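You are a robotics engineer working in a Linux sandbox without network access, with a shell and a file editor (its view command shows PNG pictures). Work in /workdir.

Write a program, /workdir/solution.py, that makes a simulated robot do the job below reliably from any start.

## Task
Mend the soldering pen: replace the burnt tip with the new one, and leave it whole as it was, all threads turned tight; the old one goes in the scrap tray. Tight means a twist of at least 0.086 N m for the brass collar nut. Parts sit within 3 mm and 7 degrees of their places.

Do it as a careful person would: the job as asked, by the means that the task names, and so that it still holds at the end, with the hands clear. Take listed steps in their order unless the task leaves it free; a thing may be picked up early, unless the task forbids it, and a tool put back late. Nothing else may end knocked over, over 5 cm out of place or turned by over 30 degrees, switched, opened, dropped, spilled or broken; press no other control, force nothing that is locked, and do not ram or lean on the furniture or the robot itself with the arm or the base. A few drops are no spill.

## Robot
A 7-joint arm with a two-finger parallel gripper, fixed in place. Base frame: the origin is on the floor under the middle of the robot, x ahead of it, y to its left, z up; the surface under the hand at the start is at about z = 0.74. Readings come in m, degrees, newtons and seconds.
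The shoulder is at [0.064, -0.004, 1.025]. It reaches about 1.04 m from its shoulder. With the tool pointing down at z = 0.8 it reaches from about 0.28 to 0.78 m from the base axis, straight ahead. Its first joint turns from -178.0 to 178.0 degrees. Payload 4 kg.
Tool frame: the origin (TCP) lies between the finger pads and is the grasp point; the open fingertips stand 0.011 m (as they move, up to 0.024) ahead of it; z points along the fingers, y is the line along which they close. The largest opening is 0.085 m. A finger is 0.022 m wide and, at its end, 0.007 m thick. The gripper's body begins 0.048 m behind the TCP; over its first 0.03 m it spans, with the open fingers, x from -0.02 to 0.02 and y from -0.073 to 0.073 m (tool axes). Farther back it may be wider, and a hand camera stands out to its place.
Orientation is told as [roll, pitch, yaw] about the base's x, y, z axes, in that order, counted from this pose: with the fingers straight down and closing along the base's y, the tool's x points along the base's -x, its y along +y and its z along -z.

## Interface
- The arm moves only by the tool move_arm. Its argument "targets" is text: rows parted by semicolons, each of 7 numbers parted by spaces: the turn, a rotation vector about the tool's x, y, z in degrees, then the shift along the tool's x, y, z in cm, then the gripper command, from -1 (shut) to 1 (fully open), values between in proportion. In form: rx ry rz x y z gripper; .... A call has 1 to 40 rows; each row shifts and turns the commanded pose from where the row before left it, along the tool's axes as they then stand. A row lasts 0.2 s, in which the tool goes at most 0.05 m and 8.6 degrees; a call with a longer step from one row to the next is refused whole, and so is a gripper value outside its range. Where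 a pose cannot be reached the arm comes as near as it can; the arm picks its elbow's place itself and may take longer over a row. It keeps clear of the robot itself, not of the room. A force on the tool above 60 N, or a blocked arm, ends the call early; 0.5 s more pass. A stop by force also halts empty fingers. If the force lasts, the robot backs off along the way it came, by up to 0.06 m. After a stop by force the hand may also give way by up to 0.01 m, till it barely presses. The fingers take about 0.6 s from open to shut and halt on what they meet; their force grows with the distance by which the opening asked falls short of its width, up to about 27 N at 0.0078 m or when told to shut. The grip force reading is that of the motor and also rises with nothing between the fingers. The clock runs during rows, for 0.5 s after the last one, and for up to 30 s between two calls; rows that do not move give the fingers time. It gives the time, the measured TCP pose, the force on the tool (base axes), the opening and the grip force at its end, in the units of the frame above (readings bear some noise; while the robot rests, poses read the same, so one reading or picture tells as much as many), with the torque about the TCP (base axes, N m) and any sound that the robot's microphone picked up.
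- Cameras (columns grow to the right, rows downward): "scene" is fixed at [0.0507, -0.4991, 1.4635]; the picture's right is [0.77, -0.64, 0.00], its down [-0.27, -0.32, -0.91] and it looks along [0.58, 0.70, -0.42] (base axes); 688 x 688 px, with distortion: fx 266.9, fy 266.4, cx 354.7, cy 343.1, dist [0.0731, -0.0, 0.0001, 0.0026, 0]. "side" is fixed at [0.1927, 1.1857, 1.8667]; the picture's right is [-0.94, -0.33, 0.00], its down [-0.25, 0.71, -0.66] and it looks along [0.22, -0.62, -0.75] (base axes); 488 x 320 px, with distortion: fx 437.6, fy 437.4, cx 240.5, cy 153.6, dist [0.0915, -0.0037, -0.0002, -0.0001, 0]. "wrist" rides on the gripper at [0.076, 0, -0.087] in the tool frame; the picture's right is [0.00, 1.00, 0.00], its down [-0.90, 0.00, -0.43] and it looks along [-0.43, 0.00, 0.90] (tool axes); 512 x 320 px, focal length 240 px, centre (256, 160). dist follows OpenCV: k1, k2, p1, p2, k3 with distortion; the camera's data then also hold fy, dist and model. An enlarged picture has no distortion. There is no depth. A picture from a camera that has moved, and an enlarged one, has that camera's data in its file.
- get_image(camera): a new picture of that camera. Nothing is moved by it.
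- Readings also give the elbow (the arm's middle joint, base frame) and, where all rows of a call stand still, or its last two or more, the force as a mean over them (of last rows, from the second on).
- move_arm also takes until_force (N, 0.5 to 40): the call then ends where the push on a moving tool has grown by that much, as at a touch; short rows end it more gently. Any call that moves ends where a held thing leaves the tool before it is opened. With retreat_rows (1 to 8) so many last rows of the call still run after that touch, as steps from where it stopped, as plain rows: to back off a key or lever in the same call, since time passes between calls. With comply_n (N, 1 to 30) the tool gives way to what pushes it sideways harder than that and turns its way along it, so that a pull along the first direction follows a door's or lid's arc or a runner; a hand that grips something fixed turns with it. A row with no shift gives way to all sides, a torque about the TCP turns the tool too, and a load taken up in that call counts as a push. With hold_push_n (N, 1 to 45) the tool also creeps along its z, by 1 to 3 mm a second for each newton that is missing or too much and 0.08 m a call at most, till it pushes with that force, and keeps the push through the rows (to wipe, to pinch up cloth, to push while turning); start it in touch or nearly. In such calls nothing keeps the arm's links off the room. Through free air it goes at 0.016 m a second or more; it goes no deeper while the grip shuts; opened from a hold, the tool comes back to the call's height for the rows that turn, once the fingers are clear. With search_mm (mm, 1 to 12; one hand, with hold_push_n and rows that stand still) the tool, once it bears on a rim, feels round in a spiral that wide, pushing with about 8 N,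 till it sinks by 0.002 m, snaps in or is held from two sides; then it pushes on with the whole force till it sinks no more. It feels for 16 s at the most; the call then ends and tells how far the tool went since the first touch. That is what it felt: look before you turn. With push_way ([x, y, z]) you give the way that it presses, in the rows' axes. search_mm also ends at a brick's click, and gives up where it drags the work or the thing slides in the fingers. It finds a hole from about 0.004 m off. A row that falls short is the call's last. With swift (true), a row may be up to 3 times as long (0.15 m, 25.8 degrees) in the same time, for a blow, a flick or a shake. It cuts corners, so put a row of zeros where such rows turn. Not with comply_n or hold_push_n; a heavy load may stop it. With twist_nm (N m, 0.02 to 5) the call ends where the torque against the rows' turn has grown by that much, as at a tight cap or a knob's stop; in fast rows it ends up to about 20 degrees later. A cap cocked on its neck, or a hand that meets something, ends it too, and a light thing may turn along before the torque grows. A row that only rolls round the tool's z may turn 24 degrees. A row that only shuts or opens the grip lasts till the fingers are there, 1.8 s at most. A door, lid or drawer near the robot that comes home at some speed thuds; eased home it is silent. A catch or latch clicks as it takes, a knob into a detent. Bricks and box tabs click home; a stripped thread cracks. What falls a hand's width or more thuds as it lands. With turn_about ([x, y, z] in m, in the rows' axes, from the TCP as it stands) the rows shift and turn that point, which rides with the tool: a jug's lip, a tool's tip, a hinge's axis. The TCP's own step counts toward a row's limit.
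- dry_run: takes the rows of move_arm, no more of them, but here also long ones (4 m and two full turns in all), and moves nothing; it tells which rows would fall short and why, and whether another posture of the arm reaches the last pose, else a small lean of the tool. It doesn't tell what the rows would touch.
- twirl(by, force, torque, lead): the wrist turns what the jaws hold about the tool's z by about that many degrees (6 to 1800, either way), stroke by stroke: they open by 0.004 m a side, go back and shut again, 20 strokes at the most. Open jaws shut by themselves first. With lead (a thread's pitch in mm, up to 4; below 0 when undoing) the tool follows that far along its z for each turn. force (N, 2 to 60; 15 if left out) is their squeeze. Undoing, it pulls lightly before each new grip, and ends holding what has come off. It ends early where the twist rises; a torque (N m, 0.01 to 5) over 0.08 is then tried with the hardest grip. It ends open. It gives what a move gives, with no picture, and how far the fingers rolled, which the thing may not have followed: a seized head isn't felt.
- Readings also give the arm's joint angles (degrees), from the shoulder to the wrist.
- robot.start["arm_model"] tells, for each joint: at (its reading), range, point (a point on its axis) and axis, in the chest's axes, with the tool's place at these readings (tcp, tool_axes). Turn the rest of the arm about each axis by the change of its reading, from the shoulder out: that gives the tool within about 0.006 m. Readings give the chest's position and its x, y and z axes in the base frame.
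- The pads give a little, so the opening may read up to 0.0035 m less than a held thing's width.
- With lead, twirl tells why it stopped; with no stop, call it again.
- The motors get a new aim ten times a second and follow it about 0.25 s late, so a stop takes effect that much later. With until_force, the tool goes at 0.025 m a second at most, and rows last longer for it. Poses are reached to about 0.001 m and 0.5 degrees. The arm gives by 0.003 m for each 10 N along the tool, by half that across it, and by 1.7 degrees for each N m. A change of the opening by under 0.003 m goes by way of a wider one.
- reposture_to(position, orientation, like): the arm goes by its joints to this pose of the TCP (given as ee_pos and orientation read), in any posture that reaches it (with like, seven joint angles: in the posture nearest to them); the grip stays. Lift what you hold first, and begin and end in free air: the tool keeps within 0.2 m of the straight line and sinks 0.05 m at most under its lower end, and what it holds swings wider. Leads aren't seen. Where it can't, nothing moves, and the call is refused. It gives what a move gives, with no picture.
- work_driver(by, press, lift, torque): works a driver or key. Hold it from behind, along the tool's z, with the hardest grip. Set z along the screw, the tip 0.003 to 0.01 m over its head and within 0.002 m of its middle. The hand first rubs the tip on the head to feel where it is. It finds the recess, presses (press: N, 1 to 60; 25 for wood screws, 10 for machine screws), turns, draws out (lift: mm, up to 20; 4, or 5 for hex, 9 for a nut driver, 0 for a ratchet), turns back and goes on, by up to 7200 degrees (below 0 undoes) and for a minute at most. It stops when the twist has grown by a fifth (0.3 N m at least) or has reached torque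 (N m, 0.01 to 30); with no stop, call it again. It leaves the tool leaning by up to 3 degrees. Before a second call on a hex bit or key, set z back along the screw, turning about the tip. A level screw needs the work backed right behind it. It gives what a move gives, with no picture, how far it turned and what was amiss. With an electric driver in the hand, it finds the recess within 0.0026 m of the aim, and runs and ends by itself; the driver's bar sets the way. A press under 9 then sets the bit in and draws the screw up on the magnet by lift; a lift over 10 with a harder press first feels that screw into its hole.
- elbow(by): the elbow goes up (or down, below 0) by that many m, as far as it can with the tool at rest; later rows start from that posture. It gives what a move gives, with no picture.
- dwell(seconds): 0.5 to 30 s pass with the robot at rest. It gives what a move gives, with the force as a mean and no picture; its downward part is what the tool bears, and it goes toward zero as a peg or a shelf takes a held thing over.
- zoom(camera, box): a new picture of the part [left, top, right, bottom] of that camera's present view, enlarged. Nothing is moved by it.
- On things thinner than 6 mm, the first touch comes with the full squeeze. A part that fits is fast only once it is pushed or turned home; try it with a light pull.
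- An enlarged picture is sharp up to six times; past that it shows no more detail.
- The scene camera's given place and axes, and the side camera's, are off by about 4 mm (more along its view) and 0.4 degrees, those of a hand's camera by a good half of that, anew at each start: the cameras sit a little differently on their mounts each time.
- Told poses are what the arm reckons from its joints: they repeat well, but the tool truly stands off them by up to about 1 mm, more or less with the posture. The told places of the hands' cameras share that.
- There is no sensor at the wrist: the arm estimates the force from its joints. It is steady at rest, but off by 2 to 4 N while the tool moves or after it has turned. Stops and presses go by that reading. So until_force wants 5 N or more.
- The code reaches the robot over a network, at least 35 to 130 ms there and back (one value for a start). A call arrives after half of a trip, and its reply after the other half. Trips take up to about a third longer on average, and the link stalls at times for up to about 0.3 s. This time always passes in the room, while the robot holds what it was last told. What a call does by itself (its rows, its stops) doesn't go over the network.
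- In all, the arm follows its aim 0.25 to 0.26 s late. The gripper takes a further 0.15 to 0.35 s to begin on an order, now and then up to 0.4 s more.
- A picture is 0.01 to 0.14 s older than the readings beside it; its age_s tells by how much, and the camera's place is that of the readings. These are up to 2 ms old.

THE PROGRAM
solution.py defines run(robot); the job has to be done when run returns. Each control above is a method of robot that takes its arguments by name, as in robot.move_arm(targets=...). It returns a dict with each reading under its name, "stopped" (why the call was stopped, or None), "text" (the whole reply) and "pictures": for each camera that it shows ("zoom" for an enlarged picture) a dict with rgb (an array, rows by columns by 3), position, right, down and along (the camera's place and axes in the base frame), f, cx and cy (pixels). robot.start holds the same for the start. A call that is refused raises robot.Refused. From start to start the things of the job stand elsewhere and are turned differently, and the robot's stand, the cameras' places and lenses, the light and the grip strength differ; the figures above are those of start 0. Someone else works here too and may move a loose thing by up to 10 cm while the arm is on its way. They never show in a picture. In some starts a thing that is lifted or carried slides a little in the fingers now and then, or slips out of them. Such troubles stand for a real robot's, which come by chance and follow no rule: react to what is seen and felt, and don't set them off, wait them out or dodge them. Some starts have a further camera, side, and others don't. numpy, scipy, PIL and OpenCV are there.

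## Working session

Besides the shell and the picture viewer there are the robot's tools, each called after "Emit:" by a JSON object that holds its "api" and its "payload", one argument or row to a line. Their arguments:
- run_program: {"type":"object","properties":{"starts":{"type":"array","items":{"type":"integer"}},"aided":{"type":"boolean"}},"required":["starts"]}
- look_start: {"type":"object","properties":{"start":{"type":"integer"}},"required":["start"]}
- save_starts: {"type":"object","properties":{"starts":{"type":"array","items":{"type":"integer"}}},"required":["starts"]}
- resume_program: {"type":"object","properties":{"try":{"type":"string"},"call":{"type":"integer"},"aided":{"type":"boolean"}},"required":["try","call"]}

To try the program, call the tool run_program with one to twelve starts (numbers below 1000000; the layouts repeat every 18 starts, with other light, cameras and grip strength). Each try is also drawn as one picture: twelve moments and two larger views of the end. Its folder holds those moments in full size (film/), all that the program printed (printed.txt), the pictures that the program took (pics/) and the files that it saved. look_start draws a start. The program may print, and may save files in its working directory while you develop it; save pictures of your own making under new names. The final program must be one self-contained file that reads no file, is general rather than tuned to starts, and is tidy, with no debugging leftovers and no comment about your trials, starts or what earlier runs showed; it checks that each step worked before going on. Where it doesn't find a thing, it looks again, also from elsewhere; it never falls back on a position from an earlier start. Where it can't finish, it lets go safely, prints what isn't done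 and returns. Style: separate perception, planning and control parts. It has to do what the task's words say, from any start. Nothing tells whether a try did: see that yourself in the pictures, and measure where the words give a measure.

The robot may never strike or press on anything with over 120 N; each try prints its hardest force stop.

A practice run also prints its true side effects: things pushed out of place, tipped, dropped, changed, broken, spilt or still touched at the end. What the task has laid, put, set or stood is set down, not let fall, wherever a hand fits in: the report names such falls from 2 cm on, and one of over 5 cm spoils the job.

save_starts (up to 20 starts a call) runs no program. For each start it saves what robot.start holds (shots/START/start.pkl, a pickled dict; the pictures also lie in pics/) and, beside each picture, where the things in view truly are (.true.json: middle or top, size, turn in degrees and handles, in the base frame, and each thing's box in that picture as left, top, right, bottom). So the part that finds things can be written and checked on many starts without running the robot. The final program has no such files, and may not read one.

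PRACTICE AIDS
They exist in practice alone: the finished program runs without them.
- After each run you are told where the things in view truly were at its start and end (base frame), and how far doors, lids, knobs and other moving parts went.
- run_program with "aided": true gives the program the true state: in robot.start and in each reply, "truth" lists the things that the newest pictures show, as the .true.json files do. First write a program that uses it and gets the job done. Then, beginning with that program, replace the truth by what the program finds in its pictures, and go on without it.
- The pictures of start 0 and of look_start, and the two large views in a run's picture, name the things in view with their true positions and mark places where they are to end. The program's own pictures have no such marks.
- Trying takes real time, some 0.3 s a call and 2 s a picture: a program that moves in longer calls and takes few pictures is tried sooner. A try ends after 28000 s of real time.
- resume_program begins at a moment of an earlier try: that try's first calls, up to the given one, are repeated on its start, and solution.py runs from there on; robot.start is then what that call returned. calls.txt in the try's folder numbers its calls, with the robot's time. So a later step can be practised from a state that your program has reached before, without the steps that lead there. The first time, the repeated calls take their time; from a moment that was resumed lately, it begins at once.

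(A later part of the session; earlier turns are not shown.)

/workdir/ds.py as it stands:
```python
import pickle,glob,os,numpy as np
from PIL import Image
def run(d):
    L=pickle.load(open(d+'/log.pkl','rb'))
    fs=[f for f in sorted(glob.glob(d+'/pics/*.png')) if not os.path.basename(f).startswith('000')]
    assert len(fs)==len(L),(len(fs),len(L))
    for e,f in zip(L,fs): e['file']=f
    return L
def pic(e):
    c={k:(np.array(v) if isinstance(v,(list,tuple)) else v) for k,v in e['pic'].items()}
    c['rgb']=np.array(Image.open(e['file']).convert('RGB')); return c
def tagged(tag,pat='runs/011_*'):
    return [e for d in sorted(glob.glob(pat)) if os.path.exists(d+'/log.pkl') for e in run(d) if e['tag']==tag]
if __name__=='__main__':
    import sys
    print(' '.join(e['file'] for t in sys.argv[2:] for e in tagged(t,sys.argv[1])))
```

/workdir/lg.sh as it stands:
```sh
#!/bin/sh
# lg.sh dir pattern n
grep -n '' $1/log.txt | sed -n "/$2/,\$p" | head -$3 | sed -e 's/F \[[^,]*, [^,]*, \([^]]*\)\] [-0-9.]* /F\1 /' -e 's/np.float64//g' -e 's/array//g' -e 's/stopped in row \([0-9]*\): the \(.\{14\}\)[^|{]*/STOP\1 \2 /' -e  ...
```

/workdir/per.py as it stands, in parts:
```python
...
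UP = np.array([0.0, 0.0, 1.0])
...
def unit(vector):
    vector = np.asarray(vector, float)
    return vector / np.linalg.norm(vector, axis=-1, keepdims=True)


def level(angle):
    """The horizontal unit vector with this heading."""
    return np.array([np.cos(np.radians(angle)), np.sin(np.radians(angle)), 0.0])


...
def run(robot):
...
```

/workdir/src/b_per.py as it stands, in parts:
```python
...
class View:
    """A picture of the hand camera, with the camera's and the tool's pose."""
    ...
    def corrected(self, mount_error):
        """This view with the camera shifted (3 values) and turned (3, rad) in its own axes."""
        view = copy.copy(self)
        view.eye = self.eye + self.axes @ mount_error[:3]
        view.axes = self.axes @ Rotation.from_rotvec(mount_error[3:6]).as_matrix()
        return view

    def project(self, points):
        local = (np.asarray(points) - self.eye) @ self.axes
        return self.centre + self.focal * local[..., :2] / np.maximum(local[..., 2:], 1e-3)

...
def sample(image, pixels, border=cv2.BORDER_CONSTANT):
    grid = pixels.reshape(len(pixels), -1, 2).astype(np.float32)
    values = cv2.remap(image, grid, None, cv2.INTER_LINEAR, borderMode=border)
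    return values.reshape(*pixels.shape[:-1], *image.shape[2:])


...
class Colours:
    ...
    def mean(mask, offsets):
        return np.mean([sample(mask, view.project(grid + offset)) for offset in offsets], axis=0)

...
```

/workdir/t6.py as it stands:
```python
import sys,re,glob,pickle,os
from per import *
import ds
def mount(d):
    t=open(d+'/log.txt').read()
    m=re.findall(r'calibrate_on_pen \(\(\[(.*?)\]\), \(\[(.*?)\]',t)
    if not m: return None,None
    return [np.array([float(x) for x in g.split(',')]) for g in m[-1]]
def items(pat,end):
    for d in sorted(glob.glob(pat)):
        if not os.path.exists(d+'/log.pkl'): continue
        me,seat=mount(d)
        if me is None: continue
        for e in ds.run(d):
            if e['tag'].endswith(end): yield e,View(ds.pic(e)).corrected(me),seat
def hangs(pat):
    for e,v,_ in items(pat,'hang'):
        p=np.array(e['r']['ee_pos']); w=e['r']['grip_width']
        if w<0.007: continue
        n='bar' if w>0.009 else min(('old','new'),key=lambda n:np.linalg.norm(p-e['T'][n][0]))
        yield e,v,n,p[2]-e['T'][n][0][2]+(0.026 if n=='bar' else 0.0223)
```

Emit:
{"api": "run_program", "payload": {
  "starts": [0,1,2,3,4,5,6,7,8,9,10,11],
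  "aided": true
}}

```text
start 0: the program ran to its end; ended at 541 s after 353 calls; force stops 0; side effects: none; picture: runs/031_start0/film.png
truly, at the start (base frame, m): new tip middle [0.461, 0.588, 0.772], turned -84.0 degrees; steel barrel middle [0.5, 0.45, 0.902], turned -90.0 degrees; brass collar nut middle [0.5, 0.45, 0.875], turned -90.0 degrees; scrap top [0.395, 0.442, 0.744], turned -178.0 degrees; yellow patch plug middle [0.335, 0.124, 0.746], turned 0.0 degrees; blue patch plug middle [0.382, 0.134, 0.746], turned 0.0 degrees; red patch plug middle [0.476, 0.137, 0.746], turned 0.0 degrees; scrap tray middle [0.395, 0.442, 0.749], turned -178.0 degrees
truly, at the end (base frame, m): new tip middle [0.461, 0.588, 0.772], turned -84.0 degrees; steel barrel middle [0.517, 0.3, 0.747], turned 170.0 degrees; brass collar nut middle [0.521, 0.325, 0.751], turned -5.0 degrees; scrap top [0.395, 0.442, 0.744], turned -178.0 degrees; black patch plug middle [0.523, -0.013, 0.746], turned 0.0 degrees; red patch plug middle [0.476, 0.137, 0.746], turned 0.0 degrees; red patch lead middle [0.476, -0.035, 0.743]; white patch plug middle [0.429, -0.016, 0.744], turned 0.0 degrees; blue patch plug middle [0.382, 0.134, 0.746], turned 0.0 degrees; blue patch lead middle [0.382, -0.035, 0.743]; yellow patch plug middle [0.335, 0.124, 0.746], turned 0.0 degrees; black patch lead middle [0.523, -0.185, 0.743]; wiring chart middle [0.849, -0.11, 0.873], turned -90.0 degrees; yellow patch lead middle [0.335, -0.11, 0.742]; red patch plug middle [0.476, -0.207, 0.746], turned 0.0 degrees
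mode bar_mid
INJECTED bar_mid [0.5    0.3934 1.0104] 0.0065
Setback while trying to take off the barrel: the barrel is not in the fingers.
Setback while trying to take off the barrel: the barrel was not found.
Setback while trying to take off the barrel: the barrel was not found.
Setback while trying to take off the barrel: the barrel was not found.
Setback while trying to take off the barrel: the barrel was not found.
Not done: take off the barrel; put the burnt tip in the scrap tray; fit the new tip; put the barrel back; tighten the collar nut
end t 541.1 calls 353

start 1: the program ran to its end; ended at 728 s after 524 calls; force stops 0; side effects: none; picture: runs/031_start1/film.png
truly, at the start (base frame, m): new tip middle [0.308, 0.626, 0.772], turned -100.0 degrees; steel barrel middle [0.45, 0.45, 0.902], turned -90.0 degrees; brass collar nut middle [0.45, 0.45, 0.875], turned -90.0 degrees; scrap top [0.416, 0.284, 0.744], turned -115.0 degrees; yellow patch plug middle [0.285, 0.124, 0.746], turned 0.0 degrees; blue patch plug middle [0.332, 0.134, 0.746], turned 0.0 degrees; scrap tray middle [0.416, 0.284, 0.749], turned -115.0 degrees
truly, at the end (base frame, m): new tip middle [0.418, 0.521, 0.744], turned -68.0 degrees; steel barrel middle [0.36, 0.496, 0.766], turned 37.0 degrees; brass collar nut middle [0.36, 0.496, 0.746], turned 152.0 degrees; burnt tip middle [0.41, 0.284, 0.748], turned -92.0 degrees; scrap top [0.416, 0.285, 0.744], turned -115.0 degrees; red patch plug middle [0.426, 0.137, 0.746], turned 0.0 degrees; scrap tray middle [0.416, 0.285, 0.749], turned -115.0 degrees; blue patch plug middle [0.332, 0.134, 0.746], turned 0.0 degrees; tip leaflet middle [0.711, 0.438, 0.873], turned -93.0 degrees; yellow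 patch plug middle [0.285, 0.124, 0.746], turned 0.0 degrees; black patch plug middle [0.473, -0.013, 0.746], turned 0.0 degrees; white patch plug middle [0.379, -0.016, 0.744], turned 0.0 degrees; red patch lead middle [0.426, -0.035, 0.743]
mode new_mid
Setback while trying to take off the barrel: the barrel slid down in the fingers.
INJECTED new_mid [0.377  0.5373 1.0095] 0.0
Setback while trying to fit the new tip: the new tip is not in the fingers.
Setback while trying to fit the new tip: the new tip does not sit straight in the fingers.
Setback while trying to stand the new tip up: the pen leaves the hand no room there.
Setback while trying to stand the new tip up: the pen leaves the hand no room there.
Setback while trying to fit the new tip: the new tip was not found.
Setback while trying to stand the new tip up: the pen leaves the hand no room there.
Setback while trying to stand the new tip up: the pen leaves the hand no room there.
Setback while trying to fit the new tip: the new tip was not found.
Setback while trying to stand the new tip up: the pen leaves the hand no room there.
Setback while trying to stand the new tip up: the pen leaves the hand no room there.
Setback while trying to fit the new tip: the new tip was not found.
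Not done: fit the new tip; put the barrel back; tighten the collar nut
end t 728.3 calls 524

start 2: the program ran to its end; ended at 648 s after 427 calls; force stops 0; side effects: none; picture: runs/031_start2/film.png
truly, at the start (base frame, m): new tip middle [0.504, 0.52, 0.772], turned -109.0 degrees; steel barrel middle [0.55, 0.4, 0.902], turned -90.0 degrees; brass collar nut middle [0.55, 0.4, 0.875], turned -90.0 degrees; burnt tip middle [0.55, 0.4, 0.922], turned -90.0 degrees; scrap top [0.513, 0.235, 0.744], turned -126.0 degrees
truly, at the end (base frame, m): new tip middle [0.551, 0.4, 0.922], turned -121.0 degrees; steel barrel middle [0.551, 0.4, 0.902], turned -70.0 degrees; brass collar nut middle [0.55, 0.4, 0.875], turned 13.0 degrees; burnt tip middle [0.506, 0.232, 0.748], turned 81.0 degrees; scrap top [0.512, 0.233, 0.744], turned -126.0 degrees; scrap tray middle [0.512, 0.233, 0.749], turned -126.0 degrees; wooden tip rest middle [0.57, 0.498, 0.751], turned -109.0 degrees; blue patch plug middle [0.432, 0.084, 0.746], turned 0.0 degrees; red patch plug middle [0.526, 0.087, 0.746], turned 0.0 degrees; yellow patch plug middle [0.385, 0.074, 0.746], turned 0.0 degrees
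mode old_mid
INJECTED old_mid [0.5313 0.317  1.011 ] 0.0
Setback while trying to put the burnt tip in the scrap tray: the burnt tip is not in the fingers.
Setback while trying to fit the new tip: the part slipped out of the fingers.
end t 648.1 calls 427

start 3: the program ran to its end; ended at 688 s after 432 calls; force stops 0; side effects: none; picture: runs/031_start3/film.png
truly, at the start (base frame, m): new tip middle [0.382, 0.323, 0.772], turned -67.0 degrees; steel barrel middle [0.5, 0.25, 0.902], turned -90.0 degrees; brass collar nut middle [0.5, 0.25, 0.875], turned -90.0 degrees; scrap top [0.476, 0.098, 0.744], turned -99.0 degrees
truly, at the end (base frame, m): new tip middle [0.5, 0.25, 0.922], turned -79.0 degrees; steel barrel middle [0.501, 0.25, 0.902], turned -79.0 degrees; brass collar nut middle [0.5, 0.25, 0.875], turned -5.0 degrees; burnt tip middle [0.468, 0.105, 0.748], turned -118.0 degrees; scrap top [0.476, 0.099, 0.744], turned -99.0 degrees; scrap tray middle [0.476, 0.099, 0.749], turned -99.0 degrees; wooden tip rest middle [0.446, 0.351, 0.751], turned -67.0 degrees; tip leaflet middle [0.751, 0.227, 0.873], turned -98.0 degrees; blue patch plug middle [0.382, -0.066, 0.746], turned 0.0 degrees
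mode old_up
Setback while trying to take off the barrel: the barrel slid down in the fingers.
INJECTED old_up [0.4997 0.2499 0.9806] 0.0
Setback while trying to put the burnt tip in the scrap tray: the burnt tip is not in the fingers.
end t 687.6 calls 432

start 4: the program ran to its end; ended at 535 s after 378 calls; force stops 0; side effects: none; picture: runs/031_start4/film.png
truly, at the start (base frame, m): new tip middle [0.352, 0.4, 0.772], turned -80.0 degrees; steel barrel middle [0.45, 0.3, 0.902], turned -90.0 degrees; brass collar nut middle [0.45, 0.3, 0.875], turned -90.0 degrees; burnt tip middle [0.45, 0.3, 0.922], turned -90.0 degrees; scrap top [0.369, 0.194, 0.744], turned -107.0 degrees; wooden tip rest middle [0.421, 0.411, 0.751], turned -80.0 degrees; scrap tray middle [0.369, 0.194, 0.749], turned -107.0 degrees
truly, at the end (base frame, m): new tip middle [0.45, 0.3, 0.922], turned -102.0 degrees; steel barrel middle [0.45, 0.301, 0.902], turned -72.0 degrees; brass collar nut middle [0.45, 0.3, 0.875], turned 61.0 degrees; burnt tip middle [0.357, 0.191, 0.748], turned -92.0 degrees; scrap top [0.368, 0.194, 0.744], turned -107.0 degrees; scrap tray middle [0.368, 0.194, 0.749], turned -107.0 degrees; wooden tip rest middle [0.421, 0.411, 0.751], turned -80.0 degrees; blue patch plug middle [0.332, -0.016, 0.746], turned 0.0 degrees; red patch plug middle [0.426, -0.013, 0.746], turned 0.0 degrees
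mode new_mid
INJECTED new_mid [0.402  0.3496 1.0091] 0.0
Setback while trying to fit the new tip: the new tip is not in the fingers.
end t 535.3 calls 378

start 5: the program ran to its end; ended at 556 s after 372 calls; force stops 0; side effects: none; picture: runs/031_start5/film.png
truly, at the start (base frame, m): new tip middle [0.34, 0.476, 0.772], turned -119.0 degrees; steel barrel middle [0.45, 0.3, 0.902], turned -90.0 degrees; brass collar nut middle [0.45, 0.3, 0.875], turned -90.0 degrees; burnt tip middle [0.45, 0.3, 0.922], turned -90.0 degrees; scrap top [0.396, 0.116, 0.744], turned -57.0 degrees; wooden tip rest middle [0.401, 0.442, 0.751], turned -119.0 degrees
truly, at the end (base frame, m): new tip middle [0.45, 0.3, 0.922], turned -129.0 degrees; steel barrel middle [0.45, 0.299, 0.902], turned -70.0 degrees; brass collar nut middle [0.45, 0.3, 0.875], turned 72.0 degrees; burnt tip middle [0.392, 0.121, 0.748], turned -120.0 degrees; scrap top [0.396, 0.116, 0.744], turned -57.0 degrees; scrap tray middle [0.396, 0.116, 0.749], turned -57.0 degrees; wooden tip rest middle [0.401, 0.442, 0.751], turned -118.0 degrees; blue patch plug middle [0.332, -0.016, 0.746], turned 0.0 degrees; red patch plug middle [0.426, -0.013, 0.746], turned 0.0 degrees
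mode old_mid
INJECTED old_mid [0.4215 0.2094 1.01  ] 0.0
Setback while trying to put the burnt tip in the scrap tray: the burnt tip is not in the fingers.
end t 556.4 calls 372

start 6: the program ran to its end; ended at 464 s after 320 calls; force stops 0; side effects: none; picture: runs/031_start6/film.png
truly, at the start (base frame, m): new tip middle [0.465, 0.458, 0.772], turned -71.0 degrees; steel barrel middle [0.6, 0.4, 0.902], turned -90.0 degrees; brass collar nut middle [0.6, 0.4, 0.875], turned -90.0 degrees; scrap top [0.582, 0.227, 0.744], turned -71.0 degrees; yellow patch plug middle [0.435, 0.074, 0.746], turned 0.0 degrees; blue patch plug middle [0.482, 0.084, 0.746], turned 0.0 degrees; scrap tray middle [0.582, 0.227, 0.749], turned -71.0 degrees
truly, at the end (base frame, m): new tip middle [0.465, 0.458, 0.772], turned -71.0 degrees; steel barrel middle [0.516, 0.358, 0.747], turned -79.0 degrees; brass collar nut middle [0.539, 0.368, 0.751], turned 104.0 degrees; burnt tip middle [0.601, 0.4, 0.922], turned -89.0 degrees; scrap top [0.582, 0.227, 0.744], turned -71.0 degrees; red patch plug middle [0.576, 0.087, 0.746], turned 0.0 degrees; blue patch plug middle [0.482, 0.084, 0.746], turned 0.0 degrees; yellow patch plug middle [0.435, 0.074, 0.746], turned 0.0 degrees; white patch plug middle [0.529, -0.066, 0.744], turned 0.0 degrees; black patch plug middle [0.623, -0.063, 0.746], turned 0.0 degrees; red patch lead middle [0.576, -0.085, 0.743]; blue patch lead middle [0.482, -0.085, 0.743]; scrap tray middle [0.582, 0.227, 0.749], turned -71.0 degrees; yellow patch lead middle [0.435, -0.16, 0.742]
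mode bar_mid
INJECTED bar_mid [0.5591 0.3701 1.0092] 0.0065
Setback while trying to take off the barrel: the barrel is not in the fingers.
Setback while trying to take off the barrel: the barrel was not found.
Setback while trying to take off the barrel: the barrel was not found.
Setback while trying to take off the barrel: the barrel was not found.
Setback while trying to take off the barrel: the barrel was not found.
Not done: take off the barrel; put the burnt tip in the scrap tray; fit the new tip; put the barrel back; tighten the collar nut
end t 464.4 calls 320

start 7: the program ran to its end; ended at 565 s after 385 calls; force stops 0; side effects: it burnt was dropped, not set down; picture: runs/031_start7/film.png
truly, at the start (base frame, m): new tip middle [0.452, 0.327, 0.772], turned -87.0 degrees; steel barrel middle [0.55, 0.25, 0.902], turned -90.0 degrees; brass collar nut middle [0.55, 0.25, 0.875], turned -90.0 degrees; scrap top [0.535, 0.078, 0.744], turned -97.0 degrees
truly, at the end (base frame, m): new tip middle [0.55, 0.25, 0.922], turned -84.0 degrees; steel barrel middle [0.551, 0.25, 0.902], turned -81.0 degrees; brass collar nut middle [0.55, 0.25, 0.875], turned 100.0 degrees; burnt tip middle [0.521, 0.081, 0.748], turned -116.0 degrees; scrap top [0.534, 0.077, 0.744], turned -97.0 degrees; wooden tip rest middle [0.522, 0.331, 0.751], turned -87.0 degrees; scrap tray middle [0.534, 0.077, 0.749], turned -97.0 degrees; tip leaflet middle [0.766, 0.213, 0.873], turned -86.0 degrees; blue patch plug middle [0.432, -0.066, 0.746], turned 0.0 degrees
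mode old_tray
INJECTED old_tray [0.5487 0.0701 0.8941] 0.0
Setback while trying to put the burnt tip in the scrap tray: the burnt tip is not in the fingers.
end t 564.6 calls 385

start 8: the program ran to its end; ended at 514 s after 339 calls; force stops 0; side effects: none; picture: runs/031_start8/film.png
truly, at the start (base frame, m): new tip middle [0.38, 0.578, 0.772], turned -111.0 degrees; steel barrel middle [0.5, 0.4, 0.902], turned -90.0 degrees; brass collar nut middle [0.5, 0.4, 0.875], turned -90.0 degrees; scrap top [0.494, 0.228, 0.744], turned -75.0 degrees
truly, at the end (base frame, m): new tip middle [0.5, 0.4, 0.922], turned -121.0 degrees; steel barrel middle [0.5, 0.4, 0.902], turned -65.0 degrees; brass collar nut middle [0.5, 0.4, 0.875], turned 108.0 degrees; burnt tip middle [0.486, 0.228, 0.748], turned -105.0 degrees; scrap top [0.494, 0.227, 0.744], turned -75.0 degrees; scrap tray middle [0.494, 0.227, 0.749], turned -75.0 degrees; blue patch plug middle [0.382, 0.084, 0.746], turned 0.0 degrees; wooden tip rest middle [0.445, 0.552, 0.751], turned -111.0 degrees; red patch plug middle [0.476, 0.087, 0.746], turned 0.0 degrees; yellow patch plug middle [0.335, 0.074, 0.746], turned 0.0 degrees
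mode moved
end t 514.1 calls 339

start 9: the program ran to its end; ended at 247 s after 165 calls; force stops 0; side effects: none; picture: runs/031_start9/film.png
truly, at the start (base frame, m): new tip middle [0.312, 0.514, 0.772], turned -77.0 degrees; steel barrel middle [0.4, 0.4, 0.902], turned -90.0 degrees; brass collar nut middle [0.4, 0.4, 0.875], turned -90.0 degrees; scrap top [0.287, 0.291, 0.744], turned -77.0 degrees; scrap tray middle [0.287, 0.291, 0.749], turned -77.0 degrees
truly, at the end (base frame, m): new tip middle [0.312, 0.514, 0.772], turned -77.0 degrees; steel barrel middle [0.411, 0.294, 0.766], turned 1.0 degrees; brass collar nut middle [0.411, 0.294, 0.746], turned 53.0 degrees; burnt tip middle [0.336, 0.37, 0.744], turned -72.0 degrees; scrap top [0.287, 0.291, 0.744], turned -77.0 degrees; scrap tray middle [0.287, 0.291, 0.749], turned -77.0 degrees; wooden tip rest middle [0.381, 0.53, 0.751], turned -77.0 degrees; tip leaflet middle [0.667, 0.38, 0.873], turned -83.0 degrees; red patch plug middle [0.376, 0.087, 0.746], turned 0.0 degrees; blue patch plug middle [0.282, 0.084, 0.746], turned 0.0 degrees; yellow patch plug middle [0.235, 0.074, 0.746], turned 0.0 degrees
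mode new_mid
Setback while trying to put the burnt tip in the scrap tray: the arm did not get there (out of reach, approached as far as the arm can).
Setback while trying to put the burnt tip in the scrap tray: the arm did not get there (out of reach, approached as far as the arm can).
Setback while trying to put the burnt tip in the scrap tray: the arm did not get there (out of reach, approached as far as the arm can).
Setback while trying to put the burnt tip in the scrap tray: the arm did not get there (out of reach, approached as far as the arm can).
Setback while trying to put the burnt tip in the scrap tray: the arm did not get there (out of reach, approached as far as the arm can).
Not done: put the burnt tip in the scrap tray; fit the new tip; put the barrel back; tighten the collar nut
end t 247.3 calls 165

start 10: the program ran to its end; ended at 507 s after 352 calls; force stops 0; side effects: none; picture: runs/031_start10/film.png
truly, at the start (base frame, m): new tip middle [0.375, 0.536, 0.772], turned -79.0 degrees; steel barrel middle [0.45, 0.4, 0.902], turned -90.0 degrees; brass collar nut middle [0.45, 0.4, 0.875], turned -90.0 degrees; scrap top [0.348, 0.272, 0.744], turned -90.0 degrees; scrap tray middle [0.348, 0.272, 0.749], turned -90.0 degrees; blue patch plug middle [0.332, 0.084, 0.746], turned 0.0 degrees; yellow patch plug middle [0.285, 0.074, 0.746], turned 0.0 degrees
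truly, at the end (base frame, m): new tip middle [0.45, 0.4, 0.922], turned -109.0 degrees; steel barrel middle [0.45, 0.4, 0.902], turned -67.0 degrees; brass collar nut middle [0.45, 0.4, 0.875], turned 43.0 degrees; burnt tip middle [0.334, 0.27, 0.748], turned -98.0 degrees; scrap top [0.348, 0.272, 0.744], turned -90.0 degrees; scrap tray middle [0.348, 0.272, 0.749], turned -90.0 degrees; blue patch plug middle [0.332, 0.084, 0.746], turned 0.0 degrees; tip leaflet middle [0.693, 0.359, 0.873], turned -92.0 degrees; red patch plug middle [0.426, 0.087, 0.746], turned 0.0 degrees; wooden tip rest middle [0.443, 0.55, 0.751], turned -79.0 degrees; yellow patch plug middle [0.285, 0.074, 0.746], turned 0.0 degrees
mode new_up
INJECTED new_up [0.3732 0.5366 0.8215] 0.0
Setback while trying to fit the new tip: the new tip is not in the fingers.
end t 506.5 calls 352

start 11: the program ran to its end; ended at 1052 s after 757 calls; force stops 0; side effects: it burnt was dropped, not set down; picture: runs/031_start11/film.png
truly, at the start (base frame, m): new tip middle [0.441, 0.479, 0.772], turned -100.0 degrees; steel barrel middle [0.6, 0.35, 0.902], turned -90.0 degrees; brass collar nut middle [0.6, 0.35, 0.875], turned -90.0 degrees; scrap top [0.584, 0.224, 0.744], turned -127.0 degrees
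truly, at the end (base frame, m): new tip middle [0.574, 0.226, 0.748], turned -104.0 degrees; steel barrel middle [0.519, 0.125, 0.766], turned -2.0 degrees; brass collar nut middle [0.52, 0.125, 0.746], turned 98.0 degrees; burnt tip middle [0.629, 0.287, 0.744], turned -80.0 degrees; scrap top [0.585, 0.224, 0.744], turned -127.0 degrees; scrap tray middle [0.585, 0.224, 0.749], turned -127.0 degrees; blue patch plug middle [0.482, 0.034, 0.746], turned 0.0 degrees; red patch plug middle [0.576, 0.037, 0.746], turned 0.0 degrees; yellow patch plug middle [0.435, 0.024, 0.746], turned 0.0 degrees; white patch plug middle [0.529, -0.116, 0.744], turned 0.0 degrees
mode old_mid
INJECTED old_mid [0.5916 0.2874 1.0103] 0.0
Setback while trying to put the burnt tip in the scrap tray: the burnt tip is not in the fingers.
Setback while trying to put the burnt tip in the scrap tray: something is in the way beside the burnt tip.
Setback while trying to stand the burnt tip up: the pen leaves the hand no room there.
Setback while trying to stand the burnt tip up: the pen leaves the hand no room there.
Setback while trying to put the burnt tip in the scrap tray: the burnt tip was not found where the hand can take it.
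Setback while trying to stand the burnt tip up: the pen leaves the hand no room there.
Setback while trying to stand the burnt tip up: the pen leaves the hand no room there.
Setback while trying to stand the new tip up: the pen leaves the hand no room there.
Setback while trying to stand the new tip up: the pen leaves the hand no room there.
Setback while trying to fit the new tip: the new tip was not found.
Setback while trying to stand the new tip up: the pen leaves the hand no room there.
Setback while trying to stand the new tip up: the pen leaves the hand no room there.
Setback while trying to fit the new tip: the new tip was not found.
Setback while trying to stand the new tip up: the pen leaves the hand no room there.
Setback while trying to stand the new tip up: the pen leaves the hand no room there.
Setback while trying to fit the new tip: the new tip was not found.
Setback while trying to stand the new tip up: the pen leaves the hand no room there.
Setback while trying to stand the new tip up: the pen leaves the hand no room there.
Setback while trying to fit the new tip: the new tip was not found.
Setback while trying to stand the new tip up: the pen leaves the hand no room there.
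Setback while trying to stand the new tip up: the pen leaves the hand no room there.
Setback while trying to fit the new tip: the new tip was not found.
Not done: fit the new tip; put the barrel back; tighten the collar nut
end t 1052.0 calls 757
```

```bash
cd /workdir && ./lg.sh runs/031_start9 '## come_over_tray' 50 330; grep -n 'elbo\|repo' runs/031_start9/log.txt | cut -c1-200; ./lg.sh runs/031_start9 '## take_off' 60 150 | grep move | cut -c1-120
```

```text
209:## come_over_tray 
210:155 move 230.6 [0.3853, 0.3854, 1.0195] [-0.1, -0.1, 95.5] F-0.4 w 0.008 36.8 [-114, 75, 175] {'out of reach, approached as far as the arm can': 'row 10 (row 10: joint 6, 7 at its end (1 is at the shoulder); short by 0.002 m and 6.0 degrees)'} | old ([0.386, 0.385, 1.015], -3.0, 0)
211:!! come_over_tray Setback('the arm did not get there (out of reach, approached as far as the arm can)')
212:!! scrap_old_tip Setback('the arm did not get there (out of reach, approached as far as the arm can)')
213:## free_hand 
214:## put Place(foot=([0.4 , 0.3997, 0.9 ]), depth=0.019, yaw=(6.981540340951277)) 
215:## bring Place(foot=([0.4 , 0.3997, 0.9 ]), depth=0.019, yaw=(6.981540340951277)) 
216:156 move 231.8 [0.3837, 0.3853, 1.0195] [-0.1, -0.1, 96.0] F-0.4 w 0.008 37.1 [-114, 75, 176] {'out of reach, approached as far as the arm can': 'row 3 (row 3: joint 6, 7 at its end (1 is at the shoulder); short by 0.001 m and 8.0 degrees)'} | old ([0.384, 0.386, 1.015], -2.0, 0)
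217:!! bring Setback('the arm did not get there (out of reach, approached as far as the arm can)')
218:!! put Setback('the arm did not get there (out of reach, approached as far as the arm can)')
219:## bare_spot 
220:## search bare spot on the bench [0.4 0.3997 0.9 ] 
221:157 get_image | old ([0.384, 0.385, 1.015], -2.0, 0)
222:## bare_spot_in 
223: > choose_parking [0.301 0.4147 0.74 ]
224:## put Place(foot=([0.301 , 0.4147, 0.74 ]), depth=0.007, yaw=(16.030188282287973)) 
225:## bring Place(foot=([0.301 , 0.4147, 0.74 ]), depth=0.007, yaw=(16.030188282287973)) 
226:158 move 233.0 [0.3819, 0.3847, 1.0192] [-0.2, -0.1, 96.0] F1.0 w 0.008 36.6 [-114, 75, 175] {'out of reach, approached as far as the arm can': 'row 3 (row 3: joint 6, 7 at its end (1 is at the shoulder); short by 0.001 m and 8.0 degrees)'} | old ([0.382, 0.385, 1.015], -2.0, 0)
227:!! bring Setback('the arm did not get there (out of reach, approached as far as the arm can)')
228:!! put Setback('the arm did not get there (out of reach, approached as far as the arm can)')
229:159 move 239.6 [0.3816, 0.3843, 0.8835] [-0.2, -0.2, 96.0] F-1.5 w 0.008 36.8 [-98, 75, 172] 6 STOP30 force on the t | old ([0.382, 0.385, 0.879], -2.0, 0)
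230:160 move 240.9 [0.3711, 0.3827, 0.8826] [0.2, 0.1, 96.8] F-2.8 w 0.0304 0.1 [-98, 75, 172] | old ([0.335, 0.371, 0.744], -71.0, 92)
231:## scrap_old_tip 
232:## locate burnt tip 
233:161 move 242.7 [0.3814, 0.3859, 1.0204] [-0.2, -0.2, 96.0] F-1.8 w 0.0335 0.0 [-114, 75, 175] {'out of reach, approached as far as the arm can': 'row 6 (row 6: joint 6, 7 at its end (1 is at the shoulder); short by 0.002 m and 8.0 degrees)'} | old ([0.336, 0.37, 0.744], -72.0, 90)
234:!! locate Setback('the arm did not get there (out of reach, approached as far as the arm can)')
235:!! scrap_old_tip Setback('the arm did not get there (out of reach, approached as far as the arm can)')
236:## free_hand 
237:## scrap_old_tip 
238:## locate burnt tip 
239:162 move 243.8 [0.3814, 0.3859, 1.0202] [0.3, 0.0, 96.0] F-0.5 w 0.034 0.1 [-114, 75, 176] {'out of reach, approached as far as the arm can': 'row 3 (row 3: joint 6, 7 at its end (1 is at the shoulder); short by 0.001 m and 8.0 degrees)'} 
240:!! locate Setback('the arm did not get there (out of reach, approached as far as the arm can)')
241:!! scrap_old_tip Setback('the arm did not get there (out of reach, approached as far as the arm can)')
242:## free_hand 
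243:## scrap_old_tip 
244:## locate burnt tip 
245:163 move 245.0 [0.3809, 0.3851, 1.0198] [-0.3, -0.1, 96.4] F0.6 w 0.034 0.1 [-114, 75, 176] {'out of reach, approached as far as the arm can': 'row 3 (row 3: joint 6, 7 at its end (1 is at the shoulder); short by 0.001 m and 8.0 degrees)'} 
246:!! locate Setback('the arm did not get there (out of reach, approached as far as the arm can)')
247:!! scrap_old_tip Setback('the arm did not get there (out of reach, approached as far as the arm can)')
248:## free_hand 
249:## scrap_old_tip 
250:## locate burnt tip 
251:164 move 246.2 [0.38, 0.3851, 1.0196] [0.2, 0.1, 96.4] F-1.4 w 0.034 0.0 [-113, 74, 176] {'out of reach, approached as far as the arm can': 'row 3 (row 3: joint 6, 7 at its end (1 is at the shoulder); short by 0.001 m and 8.0 degrees)'} 
252:!! locate Setback('the arm did not get there (out of reach, approached as far as the arm can)')
253:!! scrap_old_tip Setback('the arm did not get there (out of reach, approached as far as the arm can)')
254:## free_hand 
255:## withdraw 
256:165 move 247.3 [0.3801, 0.3852, 1.0204] [-0.3, 0.0, 96.4] F0.3 w 0.034 0.1 [-113, 74, 175] {'out of reach, approached as far as the arm can': 'row 3 (row 3: joint 6, 7 at its end (1 is at the shoulder); short by 0.003 m and 7.0 degrees)'} 
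257:!! withdraw Setback('the arm did not get there (out of reach, approached as far as the arm can)')
3:2 repo 2.5 [0.3406, 0.309, 1.1675] [0.1, 0.0, 4.1] F [0.3, 0.5, 1.1] -0.1 w 0.0344 0.0 [-6, 2, 135]    
27:21 elbo 27.8 [0.3998, 0.3999, 0.9796] [-0.2, -0.1, 7.0] F [1.2, -1.2, -0.2] -0.05 w 0.0344 0.1 [-17, 10, 130]   {'out of reach, approached as far as the arm can': 'row 1'} 
123:104 elbo 163.8 [0.4002, 0.3987, 0.9795] [0.1, 0.0, 6.9] F [0.5, 2.1, 2.7] -0.06 w 0.034 0.1 [-12, 7, 132]   {'out of reach, approached as far as the arm can': 'row 1'} 
126:105 move 165.6 [0.4005, 0.3989, 0.9796] [0.1, 0.0, 6.9] F3.2 w 0.034 0.1 [-12, 7, 132] 
131:108 move 168.5 [0.4006, 0.3986, 0.9996] [0.2, 0.0, 6.9] F1.4 w 0.034 0.1 [-13, 7, 132] 
138:110 move 172.3 [0.4006, 0.3987, 0.9619] [-0.1, -0.1, -83.1] F2.6 w 0.034 0.0 [8, -4, 51] 
139:111 move 173.3 [0.4002, 0.3999, 0.9339] [-0.1, -0.1, -83.0] F0.7 w 0.034 0.1 [8, -5, 51] 
140:112 move 174.7 [0.4, 0.3997, 0.914] [-0.1, -0.1, -83.0] F-0.9 w 0.034 0.1 [9, -6, 52] 12 
142:113 move 176.1 [0.3999, 0.3996, 0.9139] [-0.1, -0.1, -83.0] F-1.7 w 0.0112 19.9 [9, -6, 52] | bar ([0.4, 0.4, 0.902]
143:114 move 177.1 [0.3999, 0.3996, 0.9139] [-0.1, -0.1, -83.1] F-1.6 w 0.0184 0.1 [9, -6, 52] 
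144:115 move 178.0 [0.4001, 0.3992, 0.9148] [0.2, 0.0, -105.2] F-2.5 w 0.0184 0.0 [14, -9, 32] 
145:116 move 179.8 [0.3999, 0.3994, 0.9148] [0.2, 0.0, -105.1] F-2.6 w 0.0104 20.3 [14, -9, 32] | bar ([0.401, 0.4, 0.90
147:117 move 181.4 [0.3998, 0.3994, 0.9212] [0.2, 0.0, -105.1] F0.4 w 0.0104 19.8 [14, -8, 32] 6 STOP5 force on the t | 
148:118 move 182.3 [0.3999, 0.3997, 0.924] [0.3, 0.0, -79.7] F-0.1 w 0.0104 20.0 [7, -4, 54] | bar ([0.4, 0.4, 0.911], -
149:119 move 183.5 [0.4003, 0.3995, 0.932] [0.2, -0.1, -79.9] F0.3 w 0.0104 20.6 [7, -4, 54] 6 | bar ([0.401, 0.4, 0.919
150:120 move 187.9 [0.4002, 0.3995, 1.0256] [0.3, 0.0, -79.9] F-0.1 w 0.0104 20.6 [6, -3, 53] 12 | bar ([0.4, 0.4, 1.012
161:125 move 195.8 [0.4082, 0.325, 0.8203] [-0.2, -0.1, -22.3] F2.1 w 0.0104 20.4 [-4, 4, 112] | bar ([0.407, 0.325, 0.8
166:128 move 198.0 [0.412, 0.2958, 0.8207] [0.3, 0.2, -22.3] F1.3 w 0.0104 20.2 [-5, 4, 115] | bar ([0.411, 0.296, 0.807
172:131 move 201.0 [0.4115, 0.2945, 0.793] [0.1, 0.2, -22.3] F0.0 w 0.0104 20.6 [-5, 4, 114] 12 | bar ([0.411, 0.295, 0.
173:132 move 201.8 [0.4124, 0.295, 0.7919] [-0.2, -0.1, -22.3] F-0.5 w 0.0104 20.7 [-4, 5, 114] | bar ([0.411, 0.295, 0.
174:133 move 203.5 [0.4122, 0.2943, 0.7787] [-0.2, -0.1, -22.3] F1.7 w 0.0104 20.3 [-4, 5, 113] 6 STOP5 force on the t |
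179:136 move 205.9 [0.4124, 0.2943, 0.7786] [-0.2, -0.1, -22.3] F0.8 w 0.034 0.1 [-4, 5, 113] 
180:137 move 207.5 [0.4117, 0.2941, 0.8411] [-0.2, -0.1, -22.3] F-2.5 w 0.034 0.1 [-6, 5, 113] 
```

```bash
cd /workdir && ./lg.sh runs/031_start9 '## scrap_old' 26 230; grep -c 'STOP\|stopped in' runs/031_start9/log.txt; python3 - <<'E'
import glob,re
for d in sorted(glob.glob('runs/031_*')+glob.glob('runs/025_*')):
    t=open(d+'/log.txt').read()
    print(d[5:],[len(re.findall('stopped in',b.split('## hang')[0])) for b in t.split('## work_free')[1:]], re.findall(r'## sight burnt tip 0.003.*?> locate_upright .*?, \((0\.\d\d)',t,re.S)[:2],end=' | ')
E
```

```text
185:## scrap_old_tip 
186:## locate burnt tip 
187:140 move 211.8 [0.4001, 0.3993, 0.9815] [0.3, 0.1, 6.8] F-0.4 w 0.034 0.2 [-13, 7, 132] 
188:## sight burnt tip 0.003 
189:141 dwel 212.8 [0.4, 0.3989, 0.9809] [0.2, 0.1, 6.7] F-0.4 w 0.034 0.1 [-13, 7, 132] 
190:142 zoom [196, 131, 316, 206] 
191: > locate_upright (([0.4 , 0.4002, 0.9 ]), (0.7489788560711172))
192:## take burnt tip Place(foot=([0.4 , 0.3997, 0.9 ]), depth=0.019, yaw=(6.981540340951277)) 
193:143 move 214.7 [0.4, 0.399, 0.9809] [0.2, 0.1, 6.7] F0.4 w 0.034 0.0 [-13, 7, 132] 
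194:144 move 215.7 [0.4, 0.3995, 0.9463] [0.2, 0.1, 6.8] F1.0 w 0.034 0.0 [-14, 8, 131] 
195:145 move 217.1 [0.3999, 0.3994, 0.9258] [-0.2, 0.0, 7.2] F0.9 w 0.034 0.1 [-14, 9, 131] 12 
196:## grip burnt tip 
197:146 move 218.4 [0.3997, 0.4, 0.9268] [-0.1, 0.0, 7.3] F2.2 w 0.008 36.6 [-14, 9, 131] | old ([0.4, 0.4, 0.923], -91.0, 1)
198:## work_free 
199:147 move 219.9 [0.3996, 0.3999, 0.935] [-0.2, 0.0, 7.2] F-0.7 w 0.008 36.6 [-14, 9, 131] 6 STOP5 force on the t | old ([0.4, 0.4, 0.93], -91.0, 1)
200:148 move 220.9 [0.3996, 0.3998, 0.9373] [-0.1, -0.1, 32.3] F-1.9 w 0.008 36.9 [-21, 13, 152] | old ([0.4, 0.4, 0.933], -66.0, 0)
201:149 move 222.4 [0.4002, 0.3993, 0.9448] [-0.1, -0.1, 32.1] F2.3 w 0.008 36.9 [-21, 13, 153] 6 STOP3 force on the t | old ([0.401, 0.399, 0.94], -66.0, 0)
202:150 move 223.4 [0.4006, 0.3991, 0.9477] [-0.1, -0.1, 56.9] F0.9 w 0.008 36.5 [-31, 19, 172] | old ([0.401, 0.399, 0.943], -41.0, 0)
203:151 move 224.4 [0.3998, 0.3992, 0.9441] [-0.1, -0.2, 56.9] F0.2 w 0.008 36.6 [-34, 22, 171] 6 | old ([0.4, 0.399, 0.94], -41.0, 0)
204:152 move 226.5 [0.4003, 0.3999, 0.9809] [-0.1, -0.3, 56.9] F-1.9 w 0.008 36.8 [-35, 21, 172] 12 | old ([0.401, 0.4, 0.977], -41.0, 0)
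205:## hang 
206:153 dwel 227.6 [0.4002, 0.3998, 0.9805] [-0.2, -0.2, 56.9] F-1.5 w 0.008 37.0 [-35, 21, 172] | old ([0.401, 0.4, 0.976], -41.0, 0)
207:154 zoom [165, 152, 346, 266] 
208: > measure_hang ((0.02674411076378628), (0.6077574801371355))
209:## come_over_tray 
210:155 move 230.6 [0.3853, 0.3854, 1.0195] [-0.1, -0.1, 95.5] F-0.4 w 0.008 36.8 [-114, 75, 175] {'out of reach, approached as far as the arm can': 'row 10 (row 10: joint 6, 7 at its end (1 is at the shoulder); short by 0.002 m a
5
025_start200 [1, 0, 0, 0, 0] ['0.76', '0.74'] | 025_start201 [1, 0, 0, 0] ['0.77'] | 025_start202 [1, 0, 0, 0] ['0.75'] | 025_start203 [1, 0, 0, 0] ['0.75'] | 025_start204 [0, 1, 0, 0, 0] ['0.83'] | 025_start205 [1, 1, 0, 0, 0] ['0.72'] | 025_start206 [1, 0, 0] ['0.78'] | 025_start207 [1, 0, 0, 0] ['0.73'] | 025_start208 [0, 0, 0, 0] ['0.77'] | 025_start209 [1, 1, 0, 0, 0] ['0.69'] | 025_start210 [1, 0, 0, 0] ['0.73'] | 025_start211 [1, 0, 0, 0] ['0.81'] | 031_start0 [1] ['0.81'] | 031_start1 [1, 1, 0, 0, 0] ['0.77', '0.78'] | 031_start10 [1, 0, 0, 0, 0] ['0.79', '0.78'] | 031_start11 [1, 0, 0] ['0.67', '0.75'] | 031_start2 [1, 0, 0, 0, 0, 0] ['0.76', '0.80'] | 031_start3 [3, 1, 0, 0, 0, 0] ['0.75', '0.77'] | 031_start4 [1, 0, 0, 0, 0] ['0.77', '0.79'] | 031_start5 [1, 0, 0, 0, 0] ['0.77', '0.79'] | 031_start6 [1] ['0.68'] | 031_start7 [1, 0, 0, 0, 0] ['0.71', '0.67'] | 031_start8 [1, 0, 0, 0] ['0.66', '0.73'] | 031_start9 [1, 2] ['0.69', '0.74'] | 
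```

```bash
cd /workdir && cat > t19.py <<'E'
from t6 import *
R={}
for d in sorted(glob.glob('runs/03[01]_*')+glob.glob('runs/02[345689]_*')):
    if not os.path.exists(d+'/log.pkl'): continue
    me,seat=mount(d)
    try: L=ds.run(d)
    except Exception: continue
    for e in L:
        if 'zoom' not in e['file'] or not any(k in e['tag'] for k in('sight','examine')) and '026' not in d: continue
        v=None
        for n in('new','old'):
            if n not in e['T']: continue
            p,yaw,tilt=e['T'][n]; p=np.array(p)
            if p[2]>0.8: continue
            v=v or View(ds.pic(e)).corrected(me)
            if np.linalg.norm(v.project(p)-[256,160])>70: continue
            ax=UP if tilt<45 else level(yaw-90)
            side=unit(np.cross(ax,v.eye-p))
            pts=p+np.linspace(-0.018,0.012,16)[:,None,None]*ax+np.linspace(-0.002,0.002,5)[:,None]*side
            rgb=sample(v.rgb,v.project(pts)); c=sample(v.rgb,v.project(pts[:,2]))
            R.setdefault(n+'LU'[tilt<45],[]).append((rgb.mean(),rgb.mean()/np.percentile(v.rgb,90),c.mean()/np.percentile(v.rgb,90),c[...,1].mean()/np.percentile(v.rgb,95),e['file']))
for k,r in R.items():
    a=np.array([x[:4] for x in r]); print(k,len(r),*[np.percentile(a[:,i],[0,3,50,97,100]).round(2) for i in range(4)],r[a[:,2].argmin() if k[0]=='n' else a[:,2].argmax()][4])
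E
python3 t19.py
```

```text
newU 264 [ 80.73  89.83 114.4  162.14 182.75] [0.46 0.56 0.65 0.8  0.82] [0.47 0.5  0.69 0.83 0.9 ] [0.46 0.5  0.66 0.83 0.88] runs/025_start211/pics/194_zoom.png
oldU 14 [ 35.59  35.65  43.95  87.09 106.44] [0.19 0.19 0.23 0.42 0.5 ] [0.19 0.19 0.23 0.42 0.5 ] [0.18 0.18 0.22 0.42 0.5 ] runs/024_start11/pics/265_zoom.png
newL 132 [ 94.76  98.36 117.74 156.91 167.94] [0.55 0.56 0.61 0.79 0.87] [0.47 0.52 0.62 1.17 1.27] [0.49 0.52 0.64 1.16 1.25] runs/028_start42/pics/105_zoom.png
oldL 37 [35.73 40.14 49.8  56.65 68.97] [0.25 0.25 0.28 0.3  0.4 ] [0.23 0.24 0.26 0.28 0.38] [0.22 0.23 0.26 0.27 0.4 ] runs/026_start43/pics/216_zoom.png
```

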